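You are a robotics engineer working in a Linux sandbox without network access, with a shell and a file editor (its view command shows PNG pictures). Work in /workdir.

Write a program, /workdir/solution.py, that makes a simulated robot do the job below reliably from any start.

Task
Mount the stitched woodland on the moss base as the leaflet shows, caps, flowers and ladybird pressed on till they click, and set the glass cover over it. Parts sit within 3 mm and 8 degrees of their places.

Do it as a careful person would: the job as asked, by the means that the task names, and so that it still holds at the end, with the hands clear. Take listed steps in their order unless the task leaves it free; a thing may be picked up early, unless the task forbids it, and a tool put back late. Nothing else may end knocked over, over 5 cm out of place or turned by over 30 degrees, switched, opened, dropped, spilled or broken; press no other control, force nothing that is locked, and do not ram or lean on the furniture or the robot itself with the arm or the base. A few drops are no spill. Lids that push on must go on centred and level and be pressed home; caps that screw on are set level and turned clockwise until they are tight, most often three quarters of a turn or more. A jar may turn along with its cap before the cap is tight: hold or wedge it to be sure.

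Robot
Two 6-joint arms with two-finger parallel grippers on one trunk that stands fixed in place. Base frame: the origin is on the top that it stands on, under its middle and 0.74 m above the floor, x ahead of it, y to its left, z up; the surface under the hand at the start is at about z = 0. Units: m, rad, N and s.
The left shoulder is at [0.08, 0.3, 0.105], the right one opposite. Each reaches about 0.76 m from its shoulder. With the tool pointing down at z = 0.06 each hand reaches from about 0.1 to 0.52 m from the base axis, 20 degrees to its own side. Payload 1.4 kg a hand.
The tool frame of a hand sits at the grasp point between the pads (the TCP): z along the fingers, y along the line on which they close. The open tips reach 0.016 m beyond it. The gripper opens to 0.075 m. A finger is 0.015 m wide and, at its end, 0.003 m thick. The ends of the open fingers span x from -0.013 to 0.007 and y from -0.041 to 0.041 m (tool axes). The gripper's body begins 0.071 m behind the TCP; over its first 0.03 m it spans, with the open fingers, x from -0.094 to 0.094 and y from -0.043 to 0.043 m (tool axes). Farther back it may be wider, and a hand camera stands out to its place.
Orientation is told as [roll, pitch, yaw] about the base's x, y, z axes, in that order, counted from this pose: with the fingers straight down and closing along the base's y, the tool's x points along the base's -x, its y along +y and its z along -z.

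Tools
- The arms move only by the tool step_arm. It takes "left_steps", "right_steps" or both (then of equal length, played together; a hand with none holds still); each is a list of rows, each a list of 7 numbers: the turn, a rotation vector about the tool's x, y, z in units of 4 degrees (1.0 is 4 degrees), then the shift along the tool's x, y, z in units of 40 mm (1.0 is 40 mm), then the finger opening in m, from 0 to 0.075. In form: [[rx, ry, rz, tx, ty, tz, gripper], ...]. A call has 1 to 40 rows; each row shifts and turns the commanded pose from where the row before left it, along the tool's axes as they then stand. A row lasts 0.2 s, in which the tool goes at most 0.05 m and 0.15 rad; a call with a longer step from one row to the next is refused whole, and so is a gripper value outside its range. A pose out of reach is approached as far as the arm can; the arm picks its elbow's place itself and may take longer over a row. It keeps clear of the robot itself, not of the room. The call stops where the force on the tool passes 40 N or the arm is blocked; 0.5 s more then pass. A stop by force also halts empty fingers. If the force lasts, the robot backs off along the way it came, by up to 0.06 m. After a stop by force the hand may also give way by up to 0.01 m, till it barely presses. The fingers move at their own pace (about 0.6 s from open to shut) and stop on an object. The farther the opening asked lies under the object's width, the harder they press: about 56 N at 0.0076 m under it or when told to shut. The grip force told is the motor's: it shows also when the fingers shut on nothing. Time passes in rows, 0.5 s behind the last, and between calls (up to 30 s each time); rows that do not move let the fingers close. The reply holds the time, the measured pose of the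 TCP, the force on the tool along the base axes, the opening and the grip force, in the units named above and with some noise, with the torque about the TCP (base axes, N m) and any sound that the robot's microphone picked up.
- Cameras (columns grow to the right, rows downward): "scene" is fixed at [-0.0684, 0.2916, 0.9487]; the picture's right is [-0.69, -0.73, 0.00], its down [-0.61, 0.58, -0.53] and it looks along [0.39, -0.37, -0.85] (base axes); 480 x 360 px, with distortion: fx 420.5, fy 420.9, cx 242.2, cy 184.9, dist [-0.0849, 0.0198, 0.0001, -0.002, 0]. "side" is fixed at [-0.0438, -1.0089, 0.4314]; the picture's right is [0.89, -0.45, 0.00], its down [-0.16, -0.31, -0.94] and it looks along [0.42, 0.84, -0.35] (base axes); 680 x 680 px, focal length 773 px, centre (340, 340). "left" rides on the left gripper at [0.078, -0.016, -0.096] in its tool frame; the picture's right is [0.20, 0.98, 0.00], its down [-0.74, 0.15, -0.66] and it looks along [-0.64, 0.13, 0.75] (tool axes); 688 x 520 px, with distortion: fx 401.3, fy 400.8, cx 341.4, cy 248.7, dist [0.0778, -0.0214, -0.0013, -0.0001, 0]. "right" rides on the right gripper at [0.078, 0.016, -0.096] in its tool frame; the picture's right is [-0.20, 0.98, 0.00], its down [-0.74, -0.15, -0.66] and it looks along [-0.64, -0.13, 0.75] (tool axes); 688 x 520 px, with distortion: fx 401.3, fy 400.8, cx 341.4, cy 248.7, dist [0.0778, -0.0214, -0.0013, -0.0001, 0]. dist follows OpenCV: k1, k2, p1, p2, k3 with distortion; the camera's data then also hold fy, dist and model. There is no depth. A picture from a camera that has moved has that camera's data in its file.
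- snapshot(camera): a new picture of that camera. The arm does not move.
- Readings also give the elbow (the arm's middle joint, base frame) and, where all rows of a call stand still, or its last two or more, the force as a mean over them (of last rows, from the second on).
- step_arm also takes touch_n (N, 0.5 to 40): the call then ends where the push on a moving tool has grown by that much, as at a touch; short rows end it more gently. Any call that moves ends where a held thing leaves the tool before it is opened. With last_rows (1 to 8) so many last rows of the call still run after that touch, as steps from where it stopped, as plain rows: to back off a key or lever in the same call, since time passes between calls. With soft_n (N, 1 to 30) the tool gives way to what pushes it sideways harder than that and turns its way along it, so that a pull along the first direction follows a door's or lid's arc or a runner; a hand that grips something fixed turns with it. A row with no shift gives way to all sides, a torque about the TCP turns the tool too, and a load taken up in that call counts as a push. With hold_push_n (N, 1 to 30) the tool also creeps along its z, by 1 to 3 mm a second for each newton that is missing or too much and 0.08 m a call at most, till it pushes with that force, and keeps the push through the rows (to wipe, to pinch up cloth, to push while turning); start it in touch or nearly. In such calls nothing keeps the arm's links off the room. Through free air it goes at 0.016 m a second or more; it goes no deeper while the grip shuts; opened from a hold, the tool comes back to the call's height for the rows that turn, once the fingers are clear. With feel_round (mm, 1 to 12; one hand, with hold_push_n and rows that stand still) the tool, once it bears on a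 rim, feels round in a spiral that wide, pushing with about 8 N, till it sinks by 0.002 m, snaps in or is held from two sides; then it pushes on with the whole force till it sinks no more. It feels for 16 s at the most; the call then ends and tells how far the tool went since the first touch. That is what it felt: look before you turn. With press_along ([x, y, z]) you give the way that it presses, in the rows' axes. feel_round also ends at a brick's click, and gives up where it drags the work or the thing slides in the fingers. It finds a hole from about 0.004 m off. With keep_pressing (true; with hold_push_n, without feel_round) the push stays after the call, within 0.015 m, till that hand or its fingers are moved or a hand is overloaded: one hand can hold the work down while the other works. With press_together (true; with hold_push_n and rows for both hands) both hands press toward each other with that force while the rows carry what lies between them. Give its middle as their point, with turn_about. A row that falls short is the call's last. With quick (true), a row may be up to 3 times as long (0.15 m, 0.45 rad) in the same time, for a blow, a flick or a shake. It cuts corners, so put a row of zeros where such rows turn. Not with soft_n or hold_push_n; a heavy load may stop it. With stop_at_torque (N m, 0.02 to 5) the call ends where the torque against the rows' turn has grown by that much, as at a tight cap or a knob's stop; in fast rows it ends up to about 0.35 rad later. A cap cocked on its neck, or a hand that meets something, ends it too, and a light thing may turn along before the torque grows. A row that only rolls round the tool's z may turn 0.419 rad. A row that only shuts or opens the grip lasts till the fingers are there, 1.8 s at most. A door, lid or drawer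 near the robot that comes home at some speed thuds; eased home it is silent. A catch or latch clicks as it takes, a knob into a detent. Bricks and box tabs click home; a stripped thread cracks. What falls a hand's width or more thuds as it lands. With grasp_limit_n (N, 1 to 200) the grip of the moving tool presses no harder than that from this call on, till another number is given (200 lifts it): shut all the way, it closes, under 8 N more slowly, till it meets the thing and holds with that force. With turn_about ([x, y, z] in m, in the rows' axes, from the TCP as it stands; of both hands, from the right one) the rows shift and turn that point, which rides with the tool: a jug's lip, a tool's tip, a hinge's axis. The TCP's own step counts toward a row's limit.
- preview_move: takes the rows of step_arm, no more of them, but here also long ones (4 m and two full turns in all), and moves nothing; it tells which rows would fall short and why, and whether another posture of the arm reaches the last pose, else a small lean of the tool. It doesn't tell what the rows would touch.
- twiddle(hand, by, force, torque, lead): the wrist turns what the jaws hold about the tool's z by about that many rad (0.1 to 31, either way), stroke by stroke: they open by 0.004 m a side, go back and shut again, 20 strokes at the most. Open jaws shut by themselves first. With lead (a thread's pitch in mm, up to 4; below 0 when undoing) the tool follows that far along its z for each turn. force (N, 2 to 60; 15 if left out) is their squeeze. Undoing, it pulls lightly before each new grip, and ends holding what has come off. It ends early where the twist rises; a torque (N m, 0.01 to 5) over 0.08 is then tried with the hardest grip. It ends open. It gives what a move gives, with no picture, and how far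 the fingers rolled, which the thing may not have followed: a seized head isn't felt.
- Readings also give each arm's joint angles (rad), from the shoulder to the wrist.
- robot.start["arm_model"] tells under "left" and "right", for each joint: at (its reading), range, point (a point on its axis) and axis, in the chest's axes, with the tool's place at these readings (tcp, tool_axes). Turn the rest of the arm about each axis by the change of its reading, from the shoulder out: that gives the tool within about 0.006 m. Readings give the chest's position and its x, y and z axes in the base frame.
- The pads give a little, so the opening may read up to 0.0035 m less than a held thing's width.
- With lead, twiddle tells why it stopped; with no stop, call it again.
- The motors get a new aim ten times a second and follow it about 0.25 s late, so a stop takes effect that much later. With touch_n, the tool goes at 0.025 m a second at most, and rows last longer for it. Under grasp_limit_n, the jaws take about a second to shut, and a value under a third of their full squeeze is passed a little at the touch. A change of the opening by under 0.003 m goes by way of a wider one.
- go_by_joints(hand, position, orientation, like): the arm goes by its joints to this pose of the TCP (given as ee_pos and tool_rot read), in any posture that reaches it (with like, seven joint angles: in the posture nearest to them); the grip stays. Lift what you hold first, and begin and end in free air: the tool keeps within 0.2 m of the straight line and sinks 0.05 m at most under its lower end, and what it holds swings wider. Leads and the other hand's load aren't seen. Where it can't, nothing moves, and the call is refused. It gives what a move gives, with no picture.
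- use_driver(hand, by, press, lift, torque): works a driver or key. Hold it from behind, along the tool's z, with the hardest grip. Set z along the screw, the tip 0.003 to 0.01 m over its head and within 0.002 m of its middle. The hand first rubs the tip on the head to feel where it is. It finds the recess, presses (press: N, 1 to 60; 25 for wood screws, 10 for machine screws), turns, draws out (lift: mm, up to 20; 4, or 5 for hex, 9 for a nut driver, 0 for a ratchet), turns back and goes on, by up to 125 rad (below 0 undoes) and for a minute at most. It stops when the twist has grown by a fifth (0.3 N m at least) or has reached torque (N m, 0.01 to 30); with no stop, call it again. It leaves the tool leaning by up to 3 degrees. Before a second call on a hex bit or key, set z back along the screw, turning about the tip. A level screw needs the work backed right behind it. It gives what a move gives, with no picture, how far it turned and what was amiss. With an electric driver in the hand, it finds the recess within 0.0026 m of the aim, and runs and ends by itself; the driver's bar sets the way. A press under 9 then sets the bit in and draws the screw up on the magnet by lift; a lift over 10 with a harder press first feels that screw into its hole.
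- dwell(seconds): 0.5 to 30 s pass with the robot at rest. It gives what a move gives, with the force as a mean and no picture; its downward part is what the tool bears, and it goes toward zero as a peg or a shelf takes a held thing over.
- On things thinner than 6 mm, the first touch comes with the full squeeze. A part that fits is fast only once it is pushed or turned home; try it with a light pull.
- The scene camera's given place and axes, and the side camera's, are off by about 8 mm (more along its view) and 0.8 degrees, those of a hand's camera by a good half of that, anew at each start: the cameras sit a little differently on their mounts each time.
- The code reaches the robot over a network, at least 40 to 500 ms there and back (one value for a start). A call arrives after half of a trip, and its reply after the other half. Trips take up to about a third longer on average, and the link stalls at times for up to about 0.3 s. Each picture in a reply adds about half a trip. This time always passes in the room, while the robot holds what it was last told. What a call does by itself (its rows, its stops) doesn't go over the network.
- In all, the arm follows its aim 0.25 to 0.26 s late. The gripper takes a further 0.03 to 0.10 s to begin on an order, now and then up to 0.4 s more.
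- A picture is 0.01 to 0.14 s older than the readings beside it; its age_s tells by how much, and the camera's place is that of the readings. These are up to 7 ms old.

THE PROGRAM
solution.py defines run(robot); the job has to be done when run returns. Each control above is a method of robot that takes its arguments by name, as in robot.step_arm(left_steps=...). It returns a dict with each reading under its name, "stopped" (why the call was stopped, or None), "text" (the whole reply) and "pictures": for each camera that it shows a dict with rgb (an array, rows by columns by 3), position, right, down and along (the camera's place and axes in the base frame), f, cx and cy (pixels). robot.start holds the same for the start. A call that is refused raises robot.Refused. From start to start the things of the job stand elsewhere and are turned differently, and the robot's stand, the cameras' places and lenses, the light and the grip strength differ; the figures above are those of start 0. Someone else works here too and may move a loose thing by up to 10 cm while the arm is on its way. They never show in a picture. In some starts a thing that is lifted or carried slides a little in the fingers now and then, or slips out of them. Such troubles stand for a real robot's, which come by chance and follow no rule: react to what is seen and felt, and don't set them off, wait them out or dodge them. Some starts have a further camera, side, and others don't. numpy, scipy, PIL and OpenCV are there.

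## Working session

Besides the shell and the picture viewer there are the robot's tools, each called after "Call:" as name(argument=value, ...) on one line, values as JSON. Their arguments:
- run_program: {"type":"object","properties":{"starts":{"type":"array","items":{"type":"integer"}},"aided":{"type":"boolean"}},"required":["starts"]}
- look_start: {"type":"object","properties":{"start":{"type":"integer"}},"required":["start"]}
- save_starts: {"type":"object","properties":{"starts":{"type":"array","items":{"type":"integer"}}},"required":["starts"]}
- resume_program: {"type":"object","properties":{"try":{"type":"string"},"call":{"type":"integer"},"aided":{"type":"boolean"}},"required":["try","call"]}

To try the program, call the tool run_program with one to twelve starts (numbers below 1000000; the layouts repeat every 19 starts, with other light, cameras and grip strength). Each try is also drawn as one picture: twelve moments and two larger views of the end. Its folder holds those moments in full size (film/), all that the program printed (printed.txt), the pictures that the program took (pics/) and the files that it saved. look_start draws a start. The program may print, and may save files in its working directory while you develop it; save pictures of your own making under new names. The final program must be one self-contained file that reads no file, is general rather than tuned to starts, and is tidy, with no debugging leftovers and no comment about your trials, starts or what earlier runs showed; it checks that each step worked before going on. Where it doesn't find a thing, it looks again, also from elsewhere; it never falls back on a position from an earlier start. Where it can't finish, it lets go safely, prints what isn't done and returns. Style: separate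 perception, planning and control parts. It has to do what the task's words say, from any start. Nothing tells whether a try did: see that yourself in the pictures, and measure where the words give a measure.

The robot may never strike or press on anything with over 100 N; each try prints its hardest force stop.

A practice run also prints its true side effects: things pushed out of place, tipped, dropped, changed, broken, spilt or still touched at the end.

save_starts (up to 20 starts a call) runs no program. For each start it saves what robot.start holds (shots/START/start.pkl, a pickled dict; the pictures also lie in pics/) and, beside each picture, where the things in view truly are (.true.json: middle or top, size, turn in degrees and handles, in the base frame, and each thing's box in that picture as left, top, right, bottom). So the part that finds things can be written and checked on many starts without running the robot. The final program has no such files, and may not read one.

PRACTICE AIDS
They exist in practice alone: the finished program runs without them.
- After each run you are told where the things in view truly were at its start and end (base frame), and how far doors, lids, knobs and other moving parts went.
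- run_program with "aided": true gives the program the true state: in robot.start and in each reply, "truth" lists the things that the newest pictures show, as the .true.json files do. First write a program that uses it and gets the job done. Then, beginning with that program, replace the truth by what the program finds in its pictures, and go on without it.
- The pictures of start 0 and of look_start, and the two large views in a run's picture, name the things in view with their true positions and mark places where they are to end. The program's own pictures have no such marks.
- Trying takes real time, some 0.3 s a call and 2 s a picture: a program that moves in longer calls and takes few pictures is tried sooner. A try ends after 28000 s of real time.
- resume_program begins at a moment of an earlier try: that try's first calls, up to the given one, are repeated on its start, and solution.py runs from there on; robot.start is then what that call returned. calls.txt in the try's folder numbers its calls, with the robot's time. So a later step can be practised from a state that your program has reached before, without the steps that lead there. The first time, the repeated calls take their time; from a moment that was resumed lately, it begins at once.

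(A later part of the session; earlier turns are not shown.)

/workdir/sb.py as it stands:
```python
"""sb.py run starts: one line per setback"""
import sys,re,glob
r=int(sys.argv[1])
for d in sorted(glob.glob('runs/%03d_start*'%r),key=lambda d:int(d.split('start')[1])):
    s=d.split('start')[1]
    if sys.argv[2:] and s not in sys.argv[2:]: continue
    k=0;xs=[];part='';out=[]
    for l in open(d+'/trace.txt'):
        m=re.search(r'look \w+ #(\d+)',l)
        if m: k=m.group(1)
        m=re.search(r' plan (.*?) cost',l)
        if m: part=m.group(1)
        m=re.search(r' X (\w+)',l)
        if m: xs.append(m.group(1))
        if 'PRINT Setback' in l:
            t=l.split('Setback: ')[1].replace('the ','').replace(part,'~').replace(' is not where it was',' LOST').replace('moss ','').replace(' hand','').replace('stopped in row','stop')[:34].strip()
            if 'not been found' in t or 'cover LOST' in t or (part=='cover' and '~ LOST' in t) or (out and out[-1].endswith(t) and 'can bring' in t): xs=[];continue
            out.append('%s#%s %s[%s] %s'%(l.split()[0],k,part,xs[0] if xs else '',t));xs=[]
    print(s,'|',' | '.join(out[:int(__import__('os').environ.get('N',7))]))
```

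Call:
run_program(starts=[20,22,24,26,31,35,36,19,21,30,34,37], aided=true)

```text
start 20: the program ran to its end; ended at 1221 s after 559 calls; force stops 0; side effects: none; picture: runs/019_start20/film.png
truly, at the start (base frame, m): moss base middle [0.313, 0.246, 0.017], turned 90.0 degrees; stitched snail middle [0.17, 0.505, 0.018], turned -15.0 degrees; stitched acorn middle [0.19, 0.614, 0.01], turned -55.0 degrees; stitched acorn middle [0.128, 0.561, 0.021], turned 148.0 degrees; tall fern middle [0.48, 0.442, 0.05], turned -123.0 degrees; short fern middle [0.475, 0.25, 0.005], turned -162.0 degrees; short toadstool stalk middle [0.484, 0.497, 0.008], turned 89.0 degrees; medium toadstool stalk middle [0.105, 0.687, 0.033], turned 99.0 degrees; tall toadstool stalk middle [0.421, 0.59, 0.05], turned -90.0 degrees; short flower stem middle [0.442, 0.378, 0.027], turned -77.0 degrees; tall flower stem middle [0.421, 0.52, 0.046], turned -90.0 degrees; glass cover middle [0.187, -0.105, 0.091], turned -106.0 degrees; toadstool cap middle [0.232, 0.081, 0.009], turned 109.0 degrees; toadstool cap middle [0.509, -0.016, 0.01], turned -108.0 degrees; toadstool cap middle [0.146, 0.159, 0.014], turned -25.0 degrees; flower head middle [0.297, 0.52, 0.027], turned 150.0 degrees
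truly, at the end (base frame, m): moss base middle [0.313, 0.246, 0.017], turned 90.0 degrees; stitched snail middle [0.373, 0.238, 0.041], turned 90.0 degrees; stitched acorn middle [0.367, 0.29, 0.043], turned 73.0 degrees; stitched acorn middle [0.334, 0.225, 0.043], turned 52.0 degrees; tall fern middle [0.261, 0.203, 0.073], turned 90.0 degrees; short fern middle [0.269, 0.294, 0.064], turned -89.0 degrees; short toadstool stalk middle [0.333, 0.266, 0.045], turned -73.0 degrees; medium toadstool stalk middle [0.305, 0.198, 0.055], turned 21.0 degrees; tall toadstool stalk middle [0.281, 0.249, 0.066], turned -153.0 degrees; short flower stem middle [0.356, 0.192, 0.049], turned -149.0 degrees; tall flower stem middle [0.316, 0.308, 0.062], turned 108.0 degrees; glass cover middle [0.311, 0.246, 0.109], turned -12.0 degrees; toadstool cap middle [0.333, 0.266, 0.069], turned -176.0 degrees; toadstool cap middle [0.305, 0.198, 0.09], turned 102.0 degrees; toadstool cap middle [0.281, 0.249, 0.116], turned 127.0 degrees; flower head middle [0.356, 0.192, 0.077], turned 71.0 degrees
Setback: the blue flower is not where it was.
The woodland is mounted and covered.
cpu 87 views 167 rss 243

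start 22: the program ran to its end; ended at 2877 s after 1083 calls; force stops 0; side effects: none; picture: runs/019_start22/film.png
truly, at the start (base frame, m): moss base middle [0.317, -0.008, 0.017], turned -87.0 degrees; stitched snail middle [0.164, 0.332, 0.018], turned -134.0 degrees; stitched acorn middle [0.135, 0.069, 0.021], turned 11.0 degrees; stitched acorn middle [0.31, 0.445, 0.027], turned -114.0 degrees; tall fern middle [0.551, 0.333, 0.005], turned -149.0 degrees; short fern middle [0.463, 0.099, 0.005], turned -2.0 degrees; short toadstool stalk middle [0.129, 0.172, 0.023], turned -99.0 degrees; medium toadstool stalk middle [0.187, 0.225, 0.033], turned -35.0 degrees; tall toadstool stalk middle [0.421, 0.34, 0.05], turned -90.0 degrees; short flower stem middle [0.51, 0.472, 0.027], turned -175.0 degrees; tall flower stem middle [0.421, 0.27, 0.046], turned -90.0 degrees; glass cover middle [0.264, -0.379, 0.091], turned -95.0 degrees; toadstool cap middle [0.439, -0.371, 0.009], turned -177.0 degrees; toadstool cap middle [0.339, -0.212, 0.01], turned 88.0 degrees; toadstool cap middle [0.111, -0.126, 0.014], turned -136.0 degrees; flower head middle [0.392, 0.197, 0.027], turned -139.0 degrees
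truly, at the end (base frame, m): moss base middle [0.29, 0.042, 0.017], turned -87.0 degrees; stitched snail middle [0.19, 0.097, 0.014], turned 63.0 degrees; stitched acorn middle [0.344, 0.152, 0.01], turned 34.0 degrees; stitched acorn middle [0.318, 0.069, 0.044], turned 176.0 degrees; tall fern middle [0.34, 0.086, 0.073], turned 93.0 degrees; short fern middle [0.337, -0.004, 0.064], turned -87.0 degrees; short toadstool stalk middle [0.271, 0.021, 0.045], turned -60.0 degrees; medium toadstool stalk middle [0.296, 0.09, 0.055], turned -58.0 degrees; tall toadstool stalk middle [0.322, 0.04, 0.066], turned 108.0 degrees; short flower stem middle [0.246, 0.093, 0.049], turned 114.0 degrees; tall flower stem middle [0.29, -0.021, 0.062], turned -144.0 degrees; glass cover middle [0.264, -0.379, 0.091], turned -95.0 degrees; toadstool cap middle [0.271, 0.021, 0.069], turned -104.0 degrees; toadstool cap middle [0.296, 0.09, 0.09], turned 121.0 degrees; toadstool cap middle [0.322, 0.04, 0.116], turned 38.0 degrees; flower head middle [0.246, 0.093, 0.077], turned -156.0 degrees
Setback: the moss base is not where it was.
Setback: the moss base is not where it was.
Setback: the moss base is not where it was.
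Setback: the moss base is not where it was.
Setback: the moss base is not where it was.
Not done: inner acorn, snail, cover.
CAP
cpu 201 views 350 rss 253

start 24: the simulator could not run this start; take another

start 26: the program ran to its end; ended at 1559 s after 627 calls; force stops 0; side effects: none; picture: runs/019_start26/film.png
truly, at the start (base frame, m): moss base middle [0.301, -0.058, 0.017], turned -84.0 degrees; stitched snail middle [0.188, 0.332, 0.007], turned 111.0 degrees; stitched acorn middle [0.093, 0.031, 0.021], turned 144.0 degrees; stitched acorn middle [0.145, 0.345, 0.01], turned -126.0 degrees; tall fern middle [0.569, 0.261, 0.005], turned -14.0 degrees; short fern middle [0.191, 0.248, 0.005], turned -36.0 degrees; short toadstool stalk middle [0.234, 0.43, 0.023], turned -50.0 degrees; medium toadstool stalk middle [0.263, 0.093, 0.033], turned -47.0 degrees; tall toadstool stalk middle [0.421, 0.29, 0.05], turned -90.0 degrees; short flower stem middle [0.153, 0.374, 0.027], turned 55.0 degrees; tall flower stem middle [0.421, 0.22, 0.046], turned -90.0 degrees; glass cover middle [0.263, -0.444, 0.091], turned 88.0 degrees; toadstool cap middle [0.159, -0.218, 0.009], turned 176.0 degrees; toadstool cap middle [0.447, -0.254, 0.01], turned -91.0 degrees; toadstool cap middle [0.078, -0.15, 0.014], turned 97.0 degrees; flower head middle [0.14, 0.267, 0.009], turned 106.0 degrees
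truly, at the end (base frame, m): moss base middle [0.301, -0.058, 0.017], turned -84.0 degrees; stitched snail middle [0.241, -0.056, 0.041], turned -84.0 degrees; stitched acorn middle [0.278, -0.039, 0.043], turned -31.0 degrees; stitched acorn middle [0.252, -0.107, 0.043], turned -125.0 degrees; tall fern middle [0.37, 0.047, 0.007], turned -144.0 degrees; short fern middle [0.35, -0.101, 0.064], turned -84.0 degrees; short toadstool stalk middle [0.283, -0.08, 0.045], turned -99.0 degrees; medium toadstool stalk middle [0.304, -0.01, 0.055], turned -58.0 degrees; tall toadstool stalk middle [0.333, -0.058, 0.066], turned -134.0 degrees; short flower stem middle [0.254, -0.009, 0.049], turned 168.0 degrees; tall flower stem middle [0.305, -0.12, 0.062], turned -129.0 degrees; glass cover middle [0.3, -0.06, 0.109], turned -162.0 degrees; toadstool cap middle [0.283, -0.08, 0.069], turned 3.0 degrees; toadstool cap middle [0.304, -0.01, 0.09], turned 173.0 degrees; toadstool cap middle [0.333, -0.058, 0.116], turned -164.0 degrees; flower head middle [0.254, -0.009, 0.077], turned -92.0 degrees
Setback: the right hand did not get hold of the short fern.
Setback: the right hand did not get hold of the short fern.
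Setback: the right hand did not get hold of the short fern.
The woodland is mounted and covered.
cpu 95 views 182 rss 254

start 31: the program ran to its end; ended at 2459 s after 1115 calls; force stops 1, the hardest at 40 N; side effects: none; picture: runs/019_start31/film.png
truly, at the start (base frame, m): moss base middle [0.334, 0.266, 0.017], turned 170.0 degrees; stitched snail middle [0.556, 0.611, 0.018], turned -76.0 degrees; stitched acorn middle [0.278, 0.721, 0.01], turned 151.0 degrees; stitched acorn middle [0.603, 0.678, 0.021], turned 8.0 degrees; tall fern middle [0.074, 0.496, 0.005], turned 123.0 degrees; short fern middle [0.551, 0.531, 0.005], turned 174.0 degrees; short toadstool stalk middle [0.118, 0.597, 0.023], turned 100.0 degrees; medium toadstool stalk middle [0.125, 0.647, 0.033], turned -155.0 degrees; tall toadstool stalk middle [0.421, 0.59, 0.05], turned -90.0 degrees; short flower stem middle [0.155, 0.539, 0.027], turned -10.0 degrees; tall flower stem middle [0.421, 0.52, 0.046], turned -90.0 degrees; glass cover middle [0.45, -0.123, 0.091], turned -104.0 degrees; toadstool cap middle [0.429, 0.102, 0.009], turned 119.0 degrees; toadstool cap middle [0.31, 0.072, 0.01], turned -84.0 degrees; toadstool cap middle [0.229, 0.085, 0.014], turned 158.0 degrees; flower head middle [0.175, 0.716, 0.009], turned -111.0 degrees
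truly, at the end (base frame, m): moss base middle [0.334, 0.266, 0.017], turned 170.0 degrees; stitched snail middle [0.352, 0.324, 0.041], turned 170.0 degrees; stitched acorn middle [0.3, 0.327, 0.043], turned -103.0 degrees; stitched acorn middle [0.358, 0.283, 0.043], turned 84.0 degrees; tall fern middle [0.367, 0.208, 0.073], turned 169.0 degrees; short fern middle [0.279, 0.231, 0.064], turned -10.0 degrees; short toadstool stalk middle [0.318, 0.289, 0.045], turned 10.0 degrees; medium toadstool stalk middle [0.38, 0.25, 0.055], turned 68.0 degrees; tall toadstool stalk middle [0.406, 0.573, 0.051], turned -82.0 degrees; short flower stem middle [0.395, 0.298, 0.049], turned 25.0 degrees; tall flower stem middle [0.274, 0.28, 0.062], turned -111.0 degrees; glass cover middle [0.45, -0.123, 0.091], turned -104.0 degrees; toadstool cap middle [0.318, 0.289, 0.069], turned -18.0 degrees; toadstool cap middle [0.38, 0.25, 0.09], turned -60.0 degrees; toadstool cap middle [0.229, 0.085, 0.014], turned 158.0 degrees; flower head middle [0.395, 0.298, 0.077], turned -174.0 degrees
Setback: the inner acorn did not go home.
Setback: the left hand did not get hold of the snail.
Setback: the left hand did not get hold of the snail.
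Setback: the right hand came down on something by the snail.
Setback: stopped in row 1 (left hand): the force on the tool passed its limit at 40 N (the readings are from a
Not done: tall stalk, red cap, ladybird, cover.
cpu 206 views 382 rss 249

start 35: the program ran to its end; ended at 1923 s after 881 calls; force stops 2, the hardest at 40 N; side effects: none; picture: runs/019_start35/film.png
truly, at the start (base frame, m): moss base middle [0.313, -0.169, 0.017], turned -84.0 degrees; stitched snail middle [0.19, 0.182, 0.007], turned -58.0 degrees; stitched acorn middle [0.544, 0.178, 0.021], turned -115.0 degrees; stitched acorn middle [0.357, -0.013, 0.01], turned -178.0 degrees; tall fern middle [0.346, 0.319, 0.005], turned -113.0 degrees; short fern middle [0.092, -0.091, 0.005], turned -172.0 degrees; short toadstool stalk middle [0.455, 0.273, 0.028], turned 38.0 degrees; medium toadstool stalk middle [0.536, 0.24, 0.033], turned 105.0 degrees; tall toadstool stalk middle [0.421, 0.19, 0.05], turned -90.0 degrees; short flower stem middle [0.332, 0.361, 0.027], turned 31.0 degrees; tall flower stem middle [0.421, 0.12, 0.046], turned -90.0 degrees; glass cover middle [0.136, -0.489, 0.091], turned -110.0 degrees; toadstool cap middle [0.386, -0.347, 0.009], turned -85.0 degrees; toadstool cap middle [0.386, -0.45, 0.01], turned 139.0 degrees; toadstool cap middle [0.15, -0.318, 0.014], turned -1.0 degrees; flower head middle [0.152, 0.009, 0.009], turned 45.0 degrees
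truly, at the end (base frame, m): moss base middle [0.313, -0.168, 0.017], turned -84.0 degrees; stitched snail middle [0.252, -0.166, 0.041], turned -85.0 degrees; stitched acorn middle [0.263, -0.217, 0.043], turned -121.0 degrees; stitched acorn middle [0.29, -0.149, 0.043], turned 125.0 degrees; tall fern middle [0.36, -0.121, 0.073], turned 95.0 degrees; short fern middle [0.361, -0.211, 0.064], turned 96.0 degrees; short toadstool stalk middle [0.295, -0.19, 0.045], turned -28.0 degrees; medium toadstool stalk middle [0.316, -0.119, 0.055], turned 73.0 degrees; tall toadstool stalk middle [0.345, -0.168, 0.066], turned 98.0 degrees; short flower stem middle [0.265, -0.118, 0.049], turned -16.0 degrees; tall flower stem middle [0.316, -0.23, 0.062], turned -120.0 degrees; glass cover middle [0.136, -0.489, 0.091], turned -110.0 degrees; toadstool cap middle [0.295, -0.19, 0.069], turned 166.0 degrees; toadstool cap middle [0.316, -0.119, 0.09], turned 37.0 degrees; toadstool cap middle [0.15, -0.318, 0.014], turned -1.0 degrees; flower head middle [0.266, -0.118, 0.077], turned -5.0 degrees
Setback: the tall stalk has slipped in the right hand.
Setback: the tall stalk is not where it was.
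Setback: the tall stalk did not go home.
Setback: the tall stalk is not where it was.
Setback: the short stem is not where it was.
Not done: red cap, ladybird, cover.
cpu 145 views 247 rss 253

start 36: the program ran to its end; ended at 1327 s after 642 calls; force stops 1, the hardest at 40 N; side effects: none; picture: runs/019_start36/film.png
truly, at the start (base frame, m): moss base middle [0.306, -0.052, 0.017], turned 89.0 degrees; stitched snail middle [0.626, 0.288, 0.018], turned 160.0 degrees; stitched acorn middle [0.428, 0.426, 0.021], turned 1.0 degrees; stitched acorn middle [0.126, 0.053, 0.021], turned -9.0 degrees; tall fern middle [0.498, 0.253, 0.005], turned -15.0 degrees; short fern middle [0.144, 0.182, 0.005], turned -54.0 degrees; short toadstool stalk middle [0.171, 0.319, 0.023], turned -178.0 degrees; medium toadstool stalk middle [0.468, 0.062, 0.033], turned -9.0 degrees; tall toadstool stalk middle [0.421, 0.29, 0.05], turned -90.0 degrees; short flower stem middle [0.44, -0.025, 0.027], turned 21.0 degrees; tall flower stem middle [0.421, 0.22, 0.046], turned -90.0 degrees; glass cover middle [0.26, -0.42, 0.091], turned 89.0 degrees; toadstool cap middle [0.458, -0.221, 0.009], turned -93.0 degrees; toadstool cap middle [0.425, -0.319, 0.01], turned -63.0 degrees; toadstool cap middle [0.263, -0.259, 0.014], turned 23.0 degrees; flower head middle [0.488, 0.385, 0.009], turned 143.0 degrees
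truly, at the end (base frame, m): moss base middle [0.253, -0.02, 0.017], turned 88.0 degrees; stitched snail middle [0.313, -0.03, 0.041], turned 87.0 degrees; stitched acorn middle [0.309, 0.022, 0.043], turned -67.0 degrees; stitched acorn middle [0.274, -0.041, 0.043], turned 82.0 degrees; tall fern middle [0.2, -0.06, 0.073], turned 89.0 degrees; short fern middle [0.211, 0.03, 0.064], turned -91.0 degrees; short toadstool stalk middle [0.274, -0.001, 0.045], turned -31.0 degrees; medium toadstool stalk middle [0.244, -0.067, 0.055], turned -13.0 degrees; tall toadstool stalk middle [0.222, -0.016, 0.066], turned -144.0 degrees; short flower stem middle [0.293, -0.075, 0.049], turned 167.0 degrees; tall flower stem middle [0.259, 0.042, 0.062], turned -151.0 degrees; glass cover middle [0.253, -0.021, 0.109], turned 174.0 degrees; toadstool cap middle [0.274, -0.001, 0.069], turned -58.0 degrees; toadstool cap middle [0.244, -0.067, 0.09], turned 138.0 degrees; toadstool cap middle [0.222, -0.016, 0.116], turned 82.0 degrees; flower head middle [0.293, -0.075, 0.077], turned -65.0 degrees
Setback: the moss base is not where it was.
Setback: the moss base is not where it was.
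Setback: the moss base is not where it was.
Setback: the short fern does not sit in its place.
The woodland is mounted and covered.
cpu 91 views 180 rss 255

start 19: the program ran to its end; ended at 1505 s after 743 calls; force stops 2, the hardest at 40 N; side effects: none; picture: runs/019_start19/film.png
truly, at the start (base frame, m): moss base middle [0.316, -0.13, 0.017], turned -90.0 degrees; stitched snail middle [0.514, 0.139, 0.018], turned -112.0 degrees; stitched acorn middle [0.113, -0.031, 0.021], turned 73.0 degrees; stitched acorn middle [0.478, -0.073, 0.021], turned 152.0 degrees; tall fern middle [0.578, 0.173, 0.005], turned -175.0 degrees; short fern middle [0.492, 0.222, 0.005], turned 6.0 degrees; short toadstool stalk middle [0.565, 0.217, 0.023], turned 133.0 degrees; medium toadstool stalk middle [0.525, 0.321, 0.033], turned 141.0 degrees; tall toadstool stalk middle [0.421, 0.19, 0.05], turned -90.0 degrees; short flower stem middle [0.088, 0.065, 0.027], turned -18.0 degrees; tall flower stem middle [0.421, 0.12, 0.046], turned -90.0 degrees; glass cover middle [0.243, -0.502, 0.091], turned 56.0 degrees; toadstool cap middle [0.459, -0.292, 0.009], turned 30.0 degrees; toadstool cap middle [0.321, -0.287, 0.01], turned -137.0 degrees; toadstool cap middle [0.223, -0.298, 0.014], turned -45.0 degrees; flower head middle [0.464, -0.025, 0.009], turned 169.0 degrees
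truly, at the end (base frame, m): moss base middle [0.316, -0.129, 0.017], turned -90.0 degrees; stitched snail middle [0.256, -0.121, 0.041], turned -90.0 degrees; stitched acorn middle [0.262, -0.173, 0.043], turned 15.0 degrees; stitched acorn middle [0.295, -0.108, 0.043], turned 168.0 degrees; tall fern middle [0.368, -0.087, 0.073], turned 89.0 degrees; short fern middle [0.36, -0.177, 0.064], turned -90.0 degrees; short toadstool stalk middle [0.296, -0.149, 0.045], turned 92.0 degrees; medium toadstool stalk middle [0.324, -0.081, 0.055], turned 73.0 degrees; tall toadstool stalk middle [0.348, -0.132, 0.066], turned -132.0 degrees; short flower stem middle [0.274, -0.075, 0.049], turned -175.0 degrees; tall flower stem middle [0.313, -0.191, 0.062], turned -124.0 degrees; glass cover middle [0.315, -0.131, 0.109], turned 159.0 degrees; toadstool cap middle [0.296, -0.149, 0.069], turned -99.0 degrees; toadstool cap middle [0.324, -0.081, 0.09], turned 109.0 degrees; toadstool cap middle [0.348, -0.132, 0.116], turned -32.0 degrees; flower head middle [0.274, -0.075, 0.077], turned 180.0 degrees
Setback: the short fern does not sit in its place.
Setback: stopped in row 2 (right hand): the held thing left the tool; the commanded pose is now the measured o
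Setback: the short stem has dropped out of the right hand.
Setback: the short stem is not where it was.
Setback: the short stem is not where it was.
The woodland is mounted and covered.
cpu 106 views 220 rss 265

start 21: the program ran to its end; ended at 1221 s after 561 calls; force stops 0; side effects: none; picture: runs/019_start21/film.png
truly, at the start (base frame, m): moss base middle [0.316, -0.03, 0.017], turned -90.0 degrees; stitched snail middle [0.133, 0.406, 0.018], turned -48.0 degrees; stitched acorn middle [0.472, 0.096, 0.021], turned -49.0 degrees; stitched acorn middle [0.526, 0.278, 0.021], turned 65.0 degrees; tall fern middle [0.581, 0.201, 0.005], turned -52.0 degrees; short fern middle [0.456, -0.073, 0.005], turned 51.0 degrees; short toadstool stalk middle [0.585, 0.292, 0.023], turned -87.0 degrees; medium toadstool stalk middle [0.132, 0.06, 0.033], turned 98.0 degrees; tall toadstool stalk middle [0.421, 0.29, 0.05], turned -90.0 degrees; short flower stem middle [0.324, 0.101, 0.027], turned -58.0 degrees; tall flower stem middle [0.421, 0.22, 0.046], turned -90.0 degrees; glass cover middle [0.248, -0.399, 0.091], turned 81.0 degrees; toadstool cap middle [0.448, -0.256, 0.009], turned 90.0 degrees; toadstool cap middle [0.305, -0.241, 0.01], turned 118.0 degrees; toadstool cap middle [0.159, -0.19, 0.014], turned 24.0 degrees; flower head middle [0.178, 0.308, 0.009], turned 29.0 degrees
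truly, at the end (base frame, m): moss base middle [0.316, -0.029, 0.017], turned -90.0 degrees; stitched snail middle [0.256, -0.022, 0.041], turned -91.0 degrees; stitched acorn middle [0.295, -0.008, 0.043], turned 150.0 degrees; stitched acorn middle [0.262, -0.073, 0.043], turned -136.0 degrees; tall fern middle [0.368, 0.013, 0.073], turned -91.0 degrees; short fern middle [0.385, -0.039, 0.039], turned -9.0 degrees; short toadstool stalk middle [0.296, -0.049, 0.045], turned -155.0 degrees; medium toadstool stalk middle [0.324, 0.018, 0.055], turned 121.0 degrees; tall toadstool stalk middle [0.348, -0.032, 0.066], turned -132.0 degrees; short flower stem middle [0.274, 0.024, 0.049], turned 87.0 degrees; tall flower stem middle [0.313, -0.092, 0.062], turned -141.0 degrees; glass cover middle [0.314, -0.031, 0.109], turned 179.0 degrees; toadstool cap middle [0.296, -0.049, 0.069], turned 116.0 degrees; toadstool cap middle [0.324, 0.018, 0.09], turned 150.0 degrees; toadstool cap middle [0.348, -0.032, 0.116], turned -174.0 degrees; flower head middle [0.274, 0.024, 0.077], turned 32.0 degrees
The woodland is mounted and covered.
cpu 86 views 166 rss 253

start 30: the program ran to its end; ended at 2658 s after 1033 calls; force stops 0; side effects: none; picture: runs/019_start30/film.png
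truly, at the start (base frame, m): moss base middle [0.281, 0.363, 0.017], turned 15.0 degrees; stitched snail middle [0.079, 0.751, 0.018], turned 56.0 degrees; stitched acorn middle [0.448, 0.33, 0.021], turned -85.0 degrees; stitched acorn middle [0.058, 0.495, 0.021], turned -127.0 degrees; tall fern middle [0.611, 0.74, 0.005], turned -33.0 degrees; short fern middle [0.457, 0.399, 0.005], turned 121.0 degrees; short toadstool stalk middle [0.482, 0.536, 0.023], turned -175.0 degrees; medium toadstool stalk middle [0.512, 0.604, 0.033], turned 52.0 degrees; tall toadstool stalk middle [0.421, 0.69, 0.05], turned -90.0 degrees; short flower stem middle [0.162, 0.631, 0.027], turned 140.0 degrees; tall flower stem middle [0.421, 0.62, 0.046], turned -90.0 degrees; glass cover middle [0.443, -0.023, 0.091], turned -164.0 degrees; toadstool cap middle [0.278, -0.027, 0.009], turned 99.0 degrees; toadstool cap middle [0.161, 0.184, 0.01], turned -16.0 degrees; toadstool cap middle [0.468, 0.268, 0.014], turned -13.0 degrees; flower head middle [0.354, 0.618, 0.027], turned 48.0 degrees
truly, at the end (base frame, m): moss base middle [0.323, 0.374, 0.017], turned 34.0 degrees; stitched snail middle [0.35, 0.32, 0.041], turned 34.0 degrees; stitched acorn middle [0.317, 0.345, 0.043], turned -168.0 degrees; stitched acorn middle [0.39, 0.354, 0.043], turned 49.0 degrees; tall fern middle [0.578, 0.744, 0.005], turned -38.0 degrees; short fern middle [0.276, 0.219, 0.005], turned -143.0 degrees; short toadstool stalk middle [0.2, 0.028, 0.023], turned -155.0 degrees; medium toadstool stalk middle [0.367, 0.371, 0.041], turned -79.0 degrees; tall toadstool stalk middle [0.337, 0.183, 0.044], turned 59.0 degrees; short flower stem middle [0.308, 0.402, 0.049], turned -128.0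 degrees; tall flower stem middle [0.376, 0.406, 0.062], turned -63.0 degrees; glass cover middle [0.443, -0.023, 0.091], turned -164.0 degrees; toadstool cap middle [0.278, -0.027, 0.009], turned 99.0 degrees; toadstool cap middle [0.161, 0.184, 0.01], turned -16.0 degrees; toadstool cap middle [0.468, 0.268, 0.014], turned -13.0 degrees; flower head middle [0.354, 0.618, 0.027], turned 48.0 degrees
Setback: the left hand did not get hold of the short stalk.
Setback: the right hand fell short of its aim.
Setback: the right hand fell short of its aim.
Setback: the right hand fell short of its aim.
Setback: the right hand fell short of its aim.
CAP
cpu 231 views 320 rss 244

start 34: the program ran to its end; ended at 1520 s after 734 calls; force stops 0; side effects: none; picture: runs/019_start34/film.png
truly, at the start (base frame, m): moss base middle [0.304, 0.152, 0.017], turned -89.0 degrees; stitched snail middle [0.113, 0.544, 0.018], turned -108.0 degrees; stitched acorn middle [0.136, 0.129, 0.021], turned -20.0 degrees; stitched acorn middle [0.176, 0.456, 0.021], turned 132.0 degrees; tall fern middle [0.507, 0.532, 0.005], turned -166.0 degrees; short fern middle [0.587, 0.588, 0.005], turned 15.0 degrees; short toadstool stalk middle [0.161, 0.214, 0.023], turned 60.0 degrees; medium toadstool stalk middle [0.54, 0.452, 0.033], turned -45.0 degrees; tall toadstool stalk middle [0.421, 0.49, 0.05], turned -90.0 degrees; short flower stem middle [0.158, 0.31, 0.027], turned -90.0 degrees; tall flower stem middle [0.421, 0.42, 0.046], turned -90.0 degrees; glass cover middle [0.405, -0.208, 0.091], turned -5.0 degrees; toadstool cap middle [0.051, 0.077, 0.009], turned 114.0 degrees; toadstool cap middle [0.105, -0.11, 0.01], turned -79.0 degrees; toadstool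 cap middle [0.235, -0.031, 0.014], turned -124.0 degrees; flower head middle [0.413, 0.583, 0.027], turned 156.0 degrees
truly, at the end (base frame, m): moss base middle [0.445, 0.312, 0.017], turned -120.0 degrees; stitched snail middle [0.396, 0.349, 0.041], turned -120.0 degrees; stitched acorn middle [0.437, 0.341, 0.043], turned -127.0 degrees; stitched acorn middle [0.376, 0.301, 0.043], turned 94.0 degrees; tall fern middle [0.511, 0.323, 0.073], turned 60.0 degrees; short fern middle [0.459, 0.249, 0.064], turned 59.0 degrees; short toadstool stalk middle [0.417, 0.305, 0.045], turned 14.0 degrees; medium toadstool stalk middle [0.476, 0.35, 0.055], turned -88.0 degrees; tall toadstool stalk middle [0.471, 0.294, 0.066], turned -180.0 degrees; short flower stem middle [0.435, 0.38, 0.049], turned 118.0 degrees; tall flower stem middle [0.411, 0.26, 0.062], turned -107.0 degrees; glass cover middle [0.446, 0.313, 0.109], turned 95.0 degrees; toadstool cap middle [0.417, 0.305, 0.069], turned -21.0 degrees; toadstool cap middle [0.476, 0.35, 0.09], turned 24.0 degrees; toadstool cap middle [0.471, 0.294, 0.116], turned -94.0 degrees; flower head middle [0.435, 0.38, 0.077], turned -15.0 degrees
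Setback: stopped in row 16 (left hand): the held thing left the tool; the commanded pose is now the measured o
Setback: the moss base is not where it was.
Setback: the right hand did not get hold of the short fern.
Setback: the tall stem is not where it was.
Setback: the white flower is not where it was.
The woodland is mounted and covered.
cpu 125 views 210 rss 247

start 37: the program ran to its end; ended at 1454 s after 661 calls; force stops 0; side effects: none; picture: runs/019_start37/film.png
truly, at the start (base frame, m): moss base middle [0.316, 0.266, 0.017], turned -82.0 degrees; stitched snail middle [0.313, 0.736, 0.018], turned 155.0 degrees; stitched acorn middle [0.154, 0.353, 0.021], turned 37.0 degrees; stitched acorn middle [0.563, 0.523, 0.021], turned -57.0 degrees; tall fern middle [0.082, 0.566, 0.005], turned -36.0 degrees; short fern middle [0.51, 0.608, 0.005], turned 137.0 degrees; short toadstool stalk middle [0.479, 0.241, 0.023], turned 34.0 degrees; medium toadstool stalk middle [0.08, 0.463, 0.033], turned -166.0 degrees; tall toadstool stalk middle [0.421, 0.59, 0.05], turned -90.0 degrees; short flower stem middle [0.162, 0.477, 0.027], turned -109.0 degrees; tall flower stem middle [0.421, 0.52, 0.046], turned -90.0 degrees; glass cover middle [0.357, -0.124, 0.091], turned 166.0 degrees; toadstool cap middle [0.065, 0.157, 0.009], turned -147.0 degrees; toadstool cap middle [0.086, 0.066, 0.01], turned -130.0 degrees; toadstool cap middle [0.228, 0.083, 0.014], turned -158.0 degrees; flower head middle [0.088, 0.626, 0.009], turned -117.0 degrees
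truly, at the end (base frame, m): moss base middle [0.316, 0.266, 0.017], turned -82.0 degrees; stitched snail middle [0.256, 0.266, 0.041], turned -82.0 degrees; stitched acorn middle [0.293, 0.284, 0.043], turned -144.0 degrees; stitched acorn middle [0.27, 0.215, 0.043], turned 52.0 degrees; tall fern middle [0.362, 0.317, 0.073], turned -82.0 degrees; short fern middle [0.364, 0.261, 0.054], turned -85.0 degrees; short toadstool stalk middle [0.3, 0.244, 0.045], turned 97.0 degrees; medium toadstool stalk middle [0.317, 0.315, 0.055], turned 103.0 degrees; tall toadstool stalk middle [0.349, 0.268, 0.066], turned -152.0 degrees; short flower stem middle [0.267, 0.314, 0.049], turned 124.0 degrees; tall flower stem middle [0.323, 0.205, 0.062], turned -134.0 degrees; glass cover middle [0.315, 0.266, 0.109], turned -114.0 degrees; toadstool cap middle [0.3, 0.244, 0.069], turned 135.0 degrees; toadstool cap middle [0.317, 0.315, 0.09], turned 6.0 degrees; toadstool cap middle [0.349, 0.268, 0.116], turned -137.0 degrees; flower head middle [0.267, 0.314, 0.077], turned 153.0 degrees
Setback: the right hand did not get hold of the tall fern.
Setback: the right hand did not get hold of the tall fern.
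The woodland is mounted and covered.
cpu 108 views 190 rss 249
```

```bash
cd /workdir; tail -3 nn/w7.log; N=8 python3 sb.py 19 2>&1 | cut -c1-170
```

```text
8750 2109 0.1828
9000 2167 0.1781
trained
19 | 425#129 short fern[check_seated] ~ does not sit in its place. | 443#135 short stem[mount] stop 2 (right): held thing left to | 444#135 short stem[recover] ~ has drop
20 | 443#136 blue flower[pick] ~ LOST.
21 | 
22 | 99#42 inner acorn[try_seat] base LOST. | 108#44 inner acorn[try_seat] base LOST. | 116#46 inner acorn[try_seat] base LOST. | 137#51 outer acorn[set_down] base LOST. 
26 | 324#106 short fern[close_on] right did not get hold of ~. | 335#108 short fern[close_on] right did not get hold of ~. | 348#110 short fern[close_on] right did not ge
30 | 184#66 short stalk[close_on] left did not get hold of ~. | 249#90 short stalk[try_seat] right fell short of its aim. | 250#90 short stalk[recover] right fell short o
31 | 179#61 inner acorn[mount] ~ did not go home. | 290#86 snail[set_down] left did not get hold of ~. | 323#95 snail[close_on] left did not get hold of ~. | 358#103 snai
34 | 310#98 short fern[slide] stop 16 (left): held thing left to | 382#118 short fern[try_seat] base LOST. | 418#126 short fern[close_on] right did not get hold of ~. | 4
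35 | 307#97 tall stalk[hand_over] ~ has slipped in right. | 315#98 tall stalk[set_down] ~ LOST. | 418#124 tall stalk[mount] ~ did not go home. | 426#125 tall stalk[set_do
36 | 103#43 inner acorn[try_seat] base LOST. | 112#45 inner acorn[try_seat] base LOST. | 120#47 inner acorn[try_seat] base LOST. | 403#117 short fern[set_down] ~ does not
37 | 256#82 tall fern[close_on] right did not get hold of ~. | 267#84 tall fern[close_on] right did not get hold of ~.
```

```bash
cd /workdir && cat src/40_views.py src/50_parts.py
```

```text
# =============================================================================================
# Perception: pictures
# =============================================================================================

def look_alikes():
    """A table that tells, for each material, which labels pass for it."""
    table = np.eye(len(MATERIALS), dtype=bool)
    for material, label in (("collar", "stem"), ("collar", "dark frond"), ("dark frond", "stem"),
                            ("light frond", "stem"), ("stem", "collar"), ("snail", "stalk")):
        table[MATERIAL[material], MATERIAL[label]] = True
    return table


LOOK_ALIKES = look_alikes()


class View:
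    """A picture of a hand's camera, with the motors' angles and the camera's estimated pose."""

    def __init__(self, hand, picture, opening, balance=None):
        self.hand, self.opening, self.rgb, self.balance = hand, opening, picture["rgb"], balance
        self.doubt = 0.7             # how far off the pose may be, in pixels
        self.size = np.array(self.rgb.shape[1::-1])
        self.focal = np.array([picture["f"], picture.get("fy", picture["f"])])
        self.centre = np.array([picture["cx"], picture["cy"]])
        self.distortion = np.array(picture.get("dist", np.zeros(5)), float)
        u, _, vt = np.linalg.svd(np.array([picture[k] for k in ("right", "down", "along")]).T)
        self.pose = shift(picture["position"])
        self.pose[:3, :3] = u @ vt
        self.q = backward(SIDES[hand], self.pose @ inverse(CAMERA_MOUNT[SIDES[hand]]))

    @property
    def eye(self):
        return self.pose[:3, 3]

    def project(self, points, pose=None):
        """Pixels at which world points appear."""
        pose = self.pose if pose is None else pose
        local = (points - pose[:3, 3]) @ pose[:3, :3]
        flat = np.where(local[..., 2:] > MM, local[..., :2] / np.maximum(local[..., 2:], MM), 9.0)
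        k1, k2, p1, p2 = self.distortion[:4]
        r2 = np.minimum(np.sum(flat ** 2, -1, keepdims=True), 2.0)
        tangential = np.array([p2, p1])
        gain = 1 + r2 * (k1 + k2 * r2) + 2 * (flat @ tangential)[..., None]
        return (flat * gain + r2 * tangential) * self.focal + self.centre

    def bearings(self, pixels):
        """Unit directions, in the camera's own axes, of the rays through (n, 2) pixels."""
        flat = ((np.reshape(pixels, (-1, 1, 2)) - self.centre) / self.focal).astype(float)
        if not len(flat):
            return np.zeros((0, 3))
        flat = cv2.undistortPoints(flat, np.eye(3), self.distortion)[:, 0]
        return unit(np.c_[flat, np.ones(len(flat))])

    def rays(self, pixels):
        return self.bearings(pixels) @ self.pose[:3, :3].T

    def on_level(self, pixels, height):
        """Where the rays through the pixels meet a level plane."""
        rays = self.rays(pixels)
        return self.eye + rays * (height - self.eye[2]) / np.minimum(rays[:, 2:], -1e-3)

    def contains(self, pixels, border=2):
        inside = (pixels > border) & (pixels < self.size - 1 - border)
        return inside[..., 0] & inside[..., 1]

    @cached_property
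    def segments(self):
        return segment(np.minimum(self.rgb * self.balance, 255))

    def shed(self):
        """Keeps only the materials of the picture, which take far less memory."""
        self.segments, self.rgb = self.segments, None
        return self

    @property
    def labels(self):
        return self.segments[0][0]

    def material_at(self, pixels):
        """The likeliest material at the pixels; beyond the picture, as if the robot hid it."""
        cells = np.clip(pixels + 0.5, 0, self.size - 1).astype(int) // 2
        return np.where(self.contains(pixels), self.labels[cells[..., 1], cells[..., 0]], ROBOT)

    def share(self, materials, pixels):
        """How much of the picture at each pixel is of the material given for it."""
        labels, shares = (maps.reshape(2, -1) for maps in self.segments)
        fine, cell = np.modf(np.clip((pixels - 0.5) / 2, 0, self.size / 2 - 1.001))
        columns, total = self.size[0] // 2, 0
        corner = (cell[..., 1] * columns + cell[..., 0]).astype(int)
        for i, j in itertools.product((0, 1), (0, 1)):
            at = corner + i + j * columns
            weight = abs(1 - i - fine[..., 0]) * abs(1 - j - fine[..., 1])
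            total = total + weight * (shares[:, at] * LOOK_ALIKES[materials, labels[:, at]]).sum(0)
        return total / 255

    @cached_property
    def blobs(self):
        """For each material of the parts, the middles of its patches, in pixels."""
        found = {}
        for material in range(ROBOT + 1, len(MATERIALS)):
            mask = (self.labels == material).astype(np.uint8)
            _, _, stats, middles = cv2.connectedComponentsWithStats(mask)
            found[material] = 2 * middles[1:][stats[1:, cv2.CC_STAT_AREA] >= 10] + 0.5
        return found


def sample(image, pixels):
    """The image's values at a 2-D array of fractional pixels."""
    return cv2.remap(image, pixels.astype(np.float32), None, cv2.INTER_LINEAR,
                     borderMode=cv2.BORDER_REPLICATE)


def square_grid(half, pitch):
    """Points of a square raster in the plane z = 0."""
    ticks = np.arange(-round(half / pitch), round(half / pitch) + 1) * pitch
    return np.stack(np.broadcast_arrays(ticks[None], ticks[:, None], 0.0), -1)


def best_match(image, template):
    """Correlation and sub-pixel offset from the image's middle of the template's best match."""
    scores = cv2.matchTemplate(image, template, cv2.TM_CCOEFF_NORMED)
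    _, best, _, (i, j) = cv2.minMaxLoc(scores)
    if not (0 < i < scores.shape[1] - 1 and 0 < j < scores.shape[0] - 1):
        return -1.0, np.zeros(2)
    before, after = scores[[j, j - 1], [i - 1, i]], scores[[j, j + 1], [i + 1, i]]
    fine = 0.5 * (before - after) / np.minimum(before - 2 * best + after, -1e-9)
    return best, np.array([i, j]) + fine - (np.array(scores.shape[::-1]) - 1) / 2


# =============================================================================================
# Perception: the poses of the parts
# =============================================================================================

# How well a pose is known beforehand: shifts (mm) and turns (degrees) about x, y and z.
STANDING = np.array([30, 30, 3, 0.7, 0.7, 60])
LYING = np.array([30, 30, 3, 8, 8, 60])
NEARLY_KNOWN = np.array([4, 4, 0.6, 0.4, 0.4, 3])
OFFERED = np.array([3, 3, 3, 0.5, 0.5, 0.5])
IN_HAND = np.array([2.5, 1, 0.1, 1, 2.5, 1])         # along the tool's axes
HANGING = np.array([8, 8, 4, 2, 2, 0.1])
IN_SEAT = np.array([0.3, 0.3, 3, 1.5, 1.5, 1.5])
ON_PLINTH = np.array([4, 4, 2, 0.1, 0.1, 0.1])
RING_HEIGHT, RING_THICKNESS = 2 * MM, 5.5 * MM


def ring_outline(view, pose):
    """The two edges of the cover's brass ring, in the form of outline()."""
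    spokes = turn_z(np.arange(60) * np.pi / 30)[:, :3, 0]
    ring = spokes * COVER_RADIUS + Z * RING_HEIGHT
    across = unit(np.cross(np.cross(Z, spokes), ring - apply(inverse(pose), view.eye)))
    points = np.vstack([ring + side * across * RING_THICKNESS / 2 for side in (1, -1)])
    pixels = view.project(apply(pose, points))
    return (points, pixels, unit(pixels - np.roll(pixels, len(ring), 0)),
            np.full(len(points), MATERIAL["brass"]))


def outline(view, shape, pose):
    """Points on the visible edges of a shape's pieces, their pixels, normals and materials."""
    if shape.kind == "cover":
        return ring_outline(view, pose)
    eye_height = apply(inverse(pose), view.eye)[2]
    pieces = []
    for material, corners in shape.pieces:
        pixels = view.project(apply(pose, corners))
        if not view.contains(pixels, -400).all():
            continue
        hull = cv2.convexHull(pixels.astype(np.float32), returnPoints=False)[:, 0]
        sides = pixels[np.roll(hull, -1)] - pixels[hull]
        normals = unit(sides[:, ::-1] * [1, -1])
        run = np.r_[0, np.cumsum(norm(sides, axis=1))]
        places = np.interp(np.arange(1, run[-1], 2 + run[-1] / 80), run, np.arange(len(run)))
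        side, along = places.astype(int), places[:, None] % 1
        points = corners[hull[side]] * (1 - along) + corners[np.roll(hull, -1)[side]] * along
        depth = max(corners[:, 2].min() - eye_height, eye_height - corners[:, 2].max())
        pieces.append((material, depth, points, normals[side],
                       normals, np.sum(normals * pixels[hull], 1)))
    edges = [(np.zeros((0, 3)), np.zeros((0, 2)), np.zeros((0, 2)), np.zeros(0, int))]
    for material, depth, points, normals, own, _ in pieces:
        pixels = view.project(apply(pose, points))
        shown = np.ones(len(points), bool)
        for other, other_depth, _, _, walls, offsets in pieces:
            if walls is not own and (other == material or other_depth < depth):
                shown &= ((pixels + normals) @ walls.T - offsets).max(1) > 0.5
                shown &= (pixels @ walls.T - offsets).max(1) > (0 if other == material else 1.5)
        edges.append((points[shown], pixels[shown], normals[shown], np.full(shown.sum(), material)))
    return [np.concatenate(column) for column in zip(*edges)]


def find_edges(view, shape, pose, reach):
    """How far out the picture has its edge at each point of the outline; NaN for no edge.

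    Points at which something else may hide the shape are left out.
    """
    points, pixels, normals, materials = outline(view, shape, pose)
    steps = np.linspace(-reach, reach, 17)
    share = view.share(materials[:, None], pixels[:, None] + normals[:, None] * steps[:, None])
    inner, outer = share[:, :-1], share[:, 1:]
    places = steps[:-1] + (inner - 0.5) / np.maximum(inner - outer, 1e-3) * reach / 8
    places = np.where((inner >= 0.5) & (outer < 0.5), places, np.inf)
    misses = np.take_along_axis(places, abs(places).argmin(1)[:, None], 1)[:, 0]
    found = np.isfinite(misses)
    beyond = view.material_at(pixels + normals * np.where(found, misses + 2.5, -1)[:, None])
    free = (beyond < ROBOT) | LOOK_ALIKES[materials].any(0)[beyond]
    return points[free], normals[free], np.where(found, misses, np.nan)[free]


def fit_pose(shape, views, guess, doubt, frame=None, reaches=(8, 4, 2, 2)):
    """The pose near the guess at which the shape's outline lies on the edges in the views.

    doubt is the spread of the guess along and about the axes of the frame, and reaches are how
    far (mm) edges are sought in each round.  Each view may be a little off as a whole, and its
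    edges a little wide.
    """
    frame = shift(apply(guess, shape.middle)) if frame is None else frame
    pose, axes, pivot = guess, frame[:3, :3], apply(inverse(guess), frame[:3, 3])
    for reach in reaches:
        middle = apply(pose, pivot)
        so_far = np.r_[(middle - frame[:3, 3]) @ axes / MM,
                       turn_vector(pose @ inverse(guess)) @ axes / DEG, np.zeros(3 * len(views))]
        stiffness = np.r_[doubt, np.ravel([(view.doubt, view.doubt, 0.25) for view in views])] ** -2.0
        slopes, misses, scales = [], [], []
        for k, view in enumerate(views):
            pixels = max(reach * MM * view.focal[0] / norm(middle - view.eye), 3)
            points, normals, miss = find_edges(view, shape, pose, pixels)
            found = ~np.isnan(miss)
            points, normals = apply(pose, points[found]), normals[found]
            moved = view.project(points[:, None] + np.eye(4, 3) * MM)
            gradient = np.einsum("nij,nj->ni", moved[:, :3] - moved[:, 3:], normals)
            slope = np.zeros((len(points), len(stiffness)))
            slope[:, :3] = gradient @ axes
            slope[:, 3:6] = np.cross(points - middle, gradient) @ axes * DEG / MM
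            slope[:, 6 + 3 * k:9 + 3 * k] = np.c_[normals, np.ones(len(points))]
            slopes.append(slope)
            misses.append(miss[found])
            scales.append(np.full(len(points), pixels / 7))
        slope, miss, scale = map(np.concatenate, (slopes, misses, scales))
        move = np.zeros(len(stiffness))
        for leniency in (3, 1.5, 1, 1):
            weighted = slope.T / (1 + ((miss - slope @ move) / (leniency * scale)) ** 2)
            move = np.linalg.solve(weighted @ slope + np.diag(stiffness),
                                   weighted @ miss - stiffness * so_far)
        pose = shift(axes @ move[:3] * MM) @ about(middle, turn(axes @ move[3:6] * DEG)) @ pose
    return pose


def agreement(shape, views, pose):
    """The share of the shape's outline that lies on edges in the views, from 0 to 1."""
    misses = []
    for view in views:
        reach = max(shape.roughness * view.focal[0] / norm(pose[:3, 3] - view.eye), 4)
        misses += list(find_edges(view, shape, pose, reach)[2] / reach)
    return np.nansum(1 - np.square(misses)) / (len(misses) + 5)


def is_absent(shape, views, pose):
    """Whether the views show mostly background where the shape should be.

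    A fern is easily taken for the moss behind it.
    """
    points = apply(pose, shape.balls[:, :3])
    seen = np.array([view.material_at(view.project(points)) for view in views])
    background = seen < (BASE if shape.kind == "fern" else ROBOT)
    return np.mean(background) > 0.5 * np.mean(seen != ROBOT) + 0.1


def fit_held(hand, views):
    """The pose of a hand's load, which may have slid or swung round, and its agreement.

    The outline of a squat part hardly shows how it is turned, so that is taken on trust.
    """
    shape, tool, fits = hand.load.shape, hand.tool, []
    squat = shape.height < 0.044
    swings = DEG * np.array([0] if squat else [0, -12, 12, -25, 25, -45, 45, -70, 70])
    for slide, swing in itertools.product([0] if squat else [0, 8 * MM], swings):
        guess = shift(-Z * slide) @ tool @ about(PADS, turn_y(swing)) @ hand.hold
        doubt = IN_HAND * np.repeat([1, 0.15 if squat else 1], 3) + bool(slide or swing)
        pose = fit_pose(shape, views, guess, doubt, tool @ shift(PADS), (6, 3, 1.5, 1.5))
        score = agreement(shape, views, pose)
        fits.append((pose, score - 0.12 * bool(slide or swing) - 0.05 * abs(swing)))
        if fits[-1][1] > 0.5:
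            break
    return max(fits, key=lambda fit: fit[1])


def clearest_views(views, shape, pose, count):
    """The views that show a place best, from directions that differ."""
    probes = apply(pose, shape.balls[:, :3])
    if shape.kind == "cover":
        probes = apply(pose, shape.corners[:24])
    lines = np.array([view.eye for view in views]) - probes.mean(0)
    worth = np.array([np.mean(view.material_at(view.project(probes)) != ROBOT) ** 2
                      for view in views]) / norm(lines, axis=1)
    chosen = []
    while len(chosen) < count and worth.max() > 0.05:
        best = worth.argmax()
        chosen.append(views[best])
        worth *= np.minimum(0.4 + angle_between(lines, lines[best]), 1)
        worth[best] = 0
    return chosen


def guess_poses(scene, shape, rest, views):
    """Rough poses of a shape, resting in the given way, that put it on patches of its materials."""
    material = [m for m, _ in shape.pieces if MATERIALS[m] not in ("wood", "brass")][-1]
    corners = np.vstack([corners for m, corners in shape.pieces if m == material])
    upright = abs(rest[2, 2]) > 0.99
    turned = turn_z(np.arange(1 if upright and shape.is_round else 24) * np.pi / 12) @ rest
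    centres, guesses = apply(turned, corners.mean(0)), []
    for level in (0, HOLDER_HEIGHT, BASE_HEIGHT):
        for sunk in {0, PEG_LENGTH * (upright and level > 0 and shape.has_peg)}:
            spots = np.vstack([view.on_level(view.blobs[material], level - sunk + centres[0, 2])
                               for view in views])
            spots = spots[np.unique(np.rint(spots / (4 * MM)), axis=0, return_index=True)[1]]
            grounded = abs(scene.ground_distance(spots * [1, 1, 0] + Z * level)) < 0.012
            spots = spots[grounded & is_within_reach(spots)]
            guesses.append((shift(spots[:, None] - centres) @ turned).reshape(-1, 4, 4))
    guesses = np.concatenate(guesses)
    probes = [(m, c.mean(0) + 0.33 * np.ptp(c, axis=0) * way)
              for m, c in shape.pieces for way in (X, -X, Z, -Z)]
    materials, points = (np.array(column) for column in zip(*probes))
    points = apply(guesses, points)
    own = np.isin(np.arange(len(MATERIALS)), materials)
    hits, looks = np.zeros(len(guesses)), np.full(len(guesses), len(probes) / 2)
    for view in views:
        near = view.contains(view.project(points[:, 0]), -60)
        seen = view.material_at(view.project(points[near]))
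        hits[near] += own[seen].sum(1) + (seen == materials).sum(1)
        looks[near] += (own[seen] | (seen < ROBOT)).sum(1)
    score, best = hits / looks, []
    while len(best) < 5 and len(score) and score.max() > 0.6:
        k = score.argmax()
        best.append(guesses[k])
        apart = norm(points - points[k], axis=-1)[:, 2::4].max(1)
        score *= np.interp(apart, [7 * MM, 10 * MM, 0.02 + 0.3 * shape.height], [0, 0.7, 1])
    if shape.kind == "snail":
        best += [pose @ shift(-5 * MM * X) @ turn_z(np.pi) for pose in best[:2]]
    return best


def guess_cover(views):
    """The place on the table at which most brass lies on a circle of the cover's size."""
    pitch = 4 * MM
    votes = np.zeros((300, 600), np.float32)
    corner = np.array([-0.2, -1.2, 0])
    for view in views:
        pixels = 2 * np.argwhere(view.labels == MATERIAL["brass"])[:, ::-1] + 0.5
        cells = np.rint((view.on_level(pixels, RING_HEIGHT) - corner) / pitch)[:, :2]
        cells = cells[np.all((cells >= 0) & (cells < votes.shape), 1)].astype(int)
        votes[cells[:, 0], cells[:, 1]] += 1
    ring = np.exp(-((norm(square_grid(0.11, pitch), axis=-1) - COVER_RADIUS) / pitch) ** 2)
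    score = cv2.filter2D(np.sqrt(votes), -1, ring, borderType=cv2.BORDER_CONSTANT)
    return shift(corner + pitch * np.r_[np.unravel_index(score.argmax(), score.shape), 0])


def candidate_poses(scene, part, views):
    """Poses in which the views may show the part at rest, each with a score of up to 1."""
    shape, guesses = part.shape, [scene.seat(part)] if scene.has_seat(part) else []
    if shape.kind == "cover":
        guesses.append(guess_cover(views))
    else:
        guesses += [guess for rest in shape.rests
                    for guess in guess_poses(scene, shape, rest, views)]
    for guess in guesses:
        some = clearest_views(views, shape, guess, 6)
        if some:
            shown = scene.exposed(shape, guess)
            pose = fit_pose(shown, some, guess, STANDING if guess[2, 2] > 0.9 else LYING)
            borne = scene.is_engaged(replace(part, pose=pose))
            afloat = 0 if borne else scene.ground_distance(apply(pose, shown.corners)).min()
            unstable = (afloat / 0.025) ** 2 + (angle_between(pose[2, :3], guess[2, :3]) / 1.2) ** 2
            unlikely = (unstable + 0.1 * (pose[2, 2] < 0.98 and not shape.has_peg)
                        + 0.25 / len(some) ** 2 - 0.2 * (shape.kind == "cover"))
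            yield agreement(shown, some, pose) - unlikely, pose


def find_parts(scene, parts, views, least_score):
    """Gives those of the parts a pose that the views show resting somewhere.

    Returns the places where the others may be.
    """
    candidates = [(score, pose, part) for part in parts
                  for score, pose in candidate_poses(scene, part, views)]
    hints = {}
    for score, pose, part in sorted(candidates, key=lambda candidate: -candidate[0]):
        if part.pose is None and score > 0.2 and not scene.is_taken(part, pose):
            if score > least_score:
                part.pose = pose
            else:
                hints.setdefault(part, apply(pose, part.shape.middle))
    return list(hints.values())


def is_well_seen(part, views):
    """Whether the views that agree on the part are near enough and far enough apart to fix it."""
    lines = [view.eye - part.middle for view in clearest_views(views, part.shape, part.pose, 6)
             if agreement(part.shape, [view], part.pose) > 0.3]
    knowledge = sum(((np.eye(3) - np.outer(unit(line), unit(line))) / (line @ line) for line in lines),
                    np.zeros((3, 3)))
    return np.linalg.eigvalsh(knowledge)[0] > 2
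```

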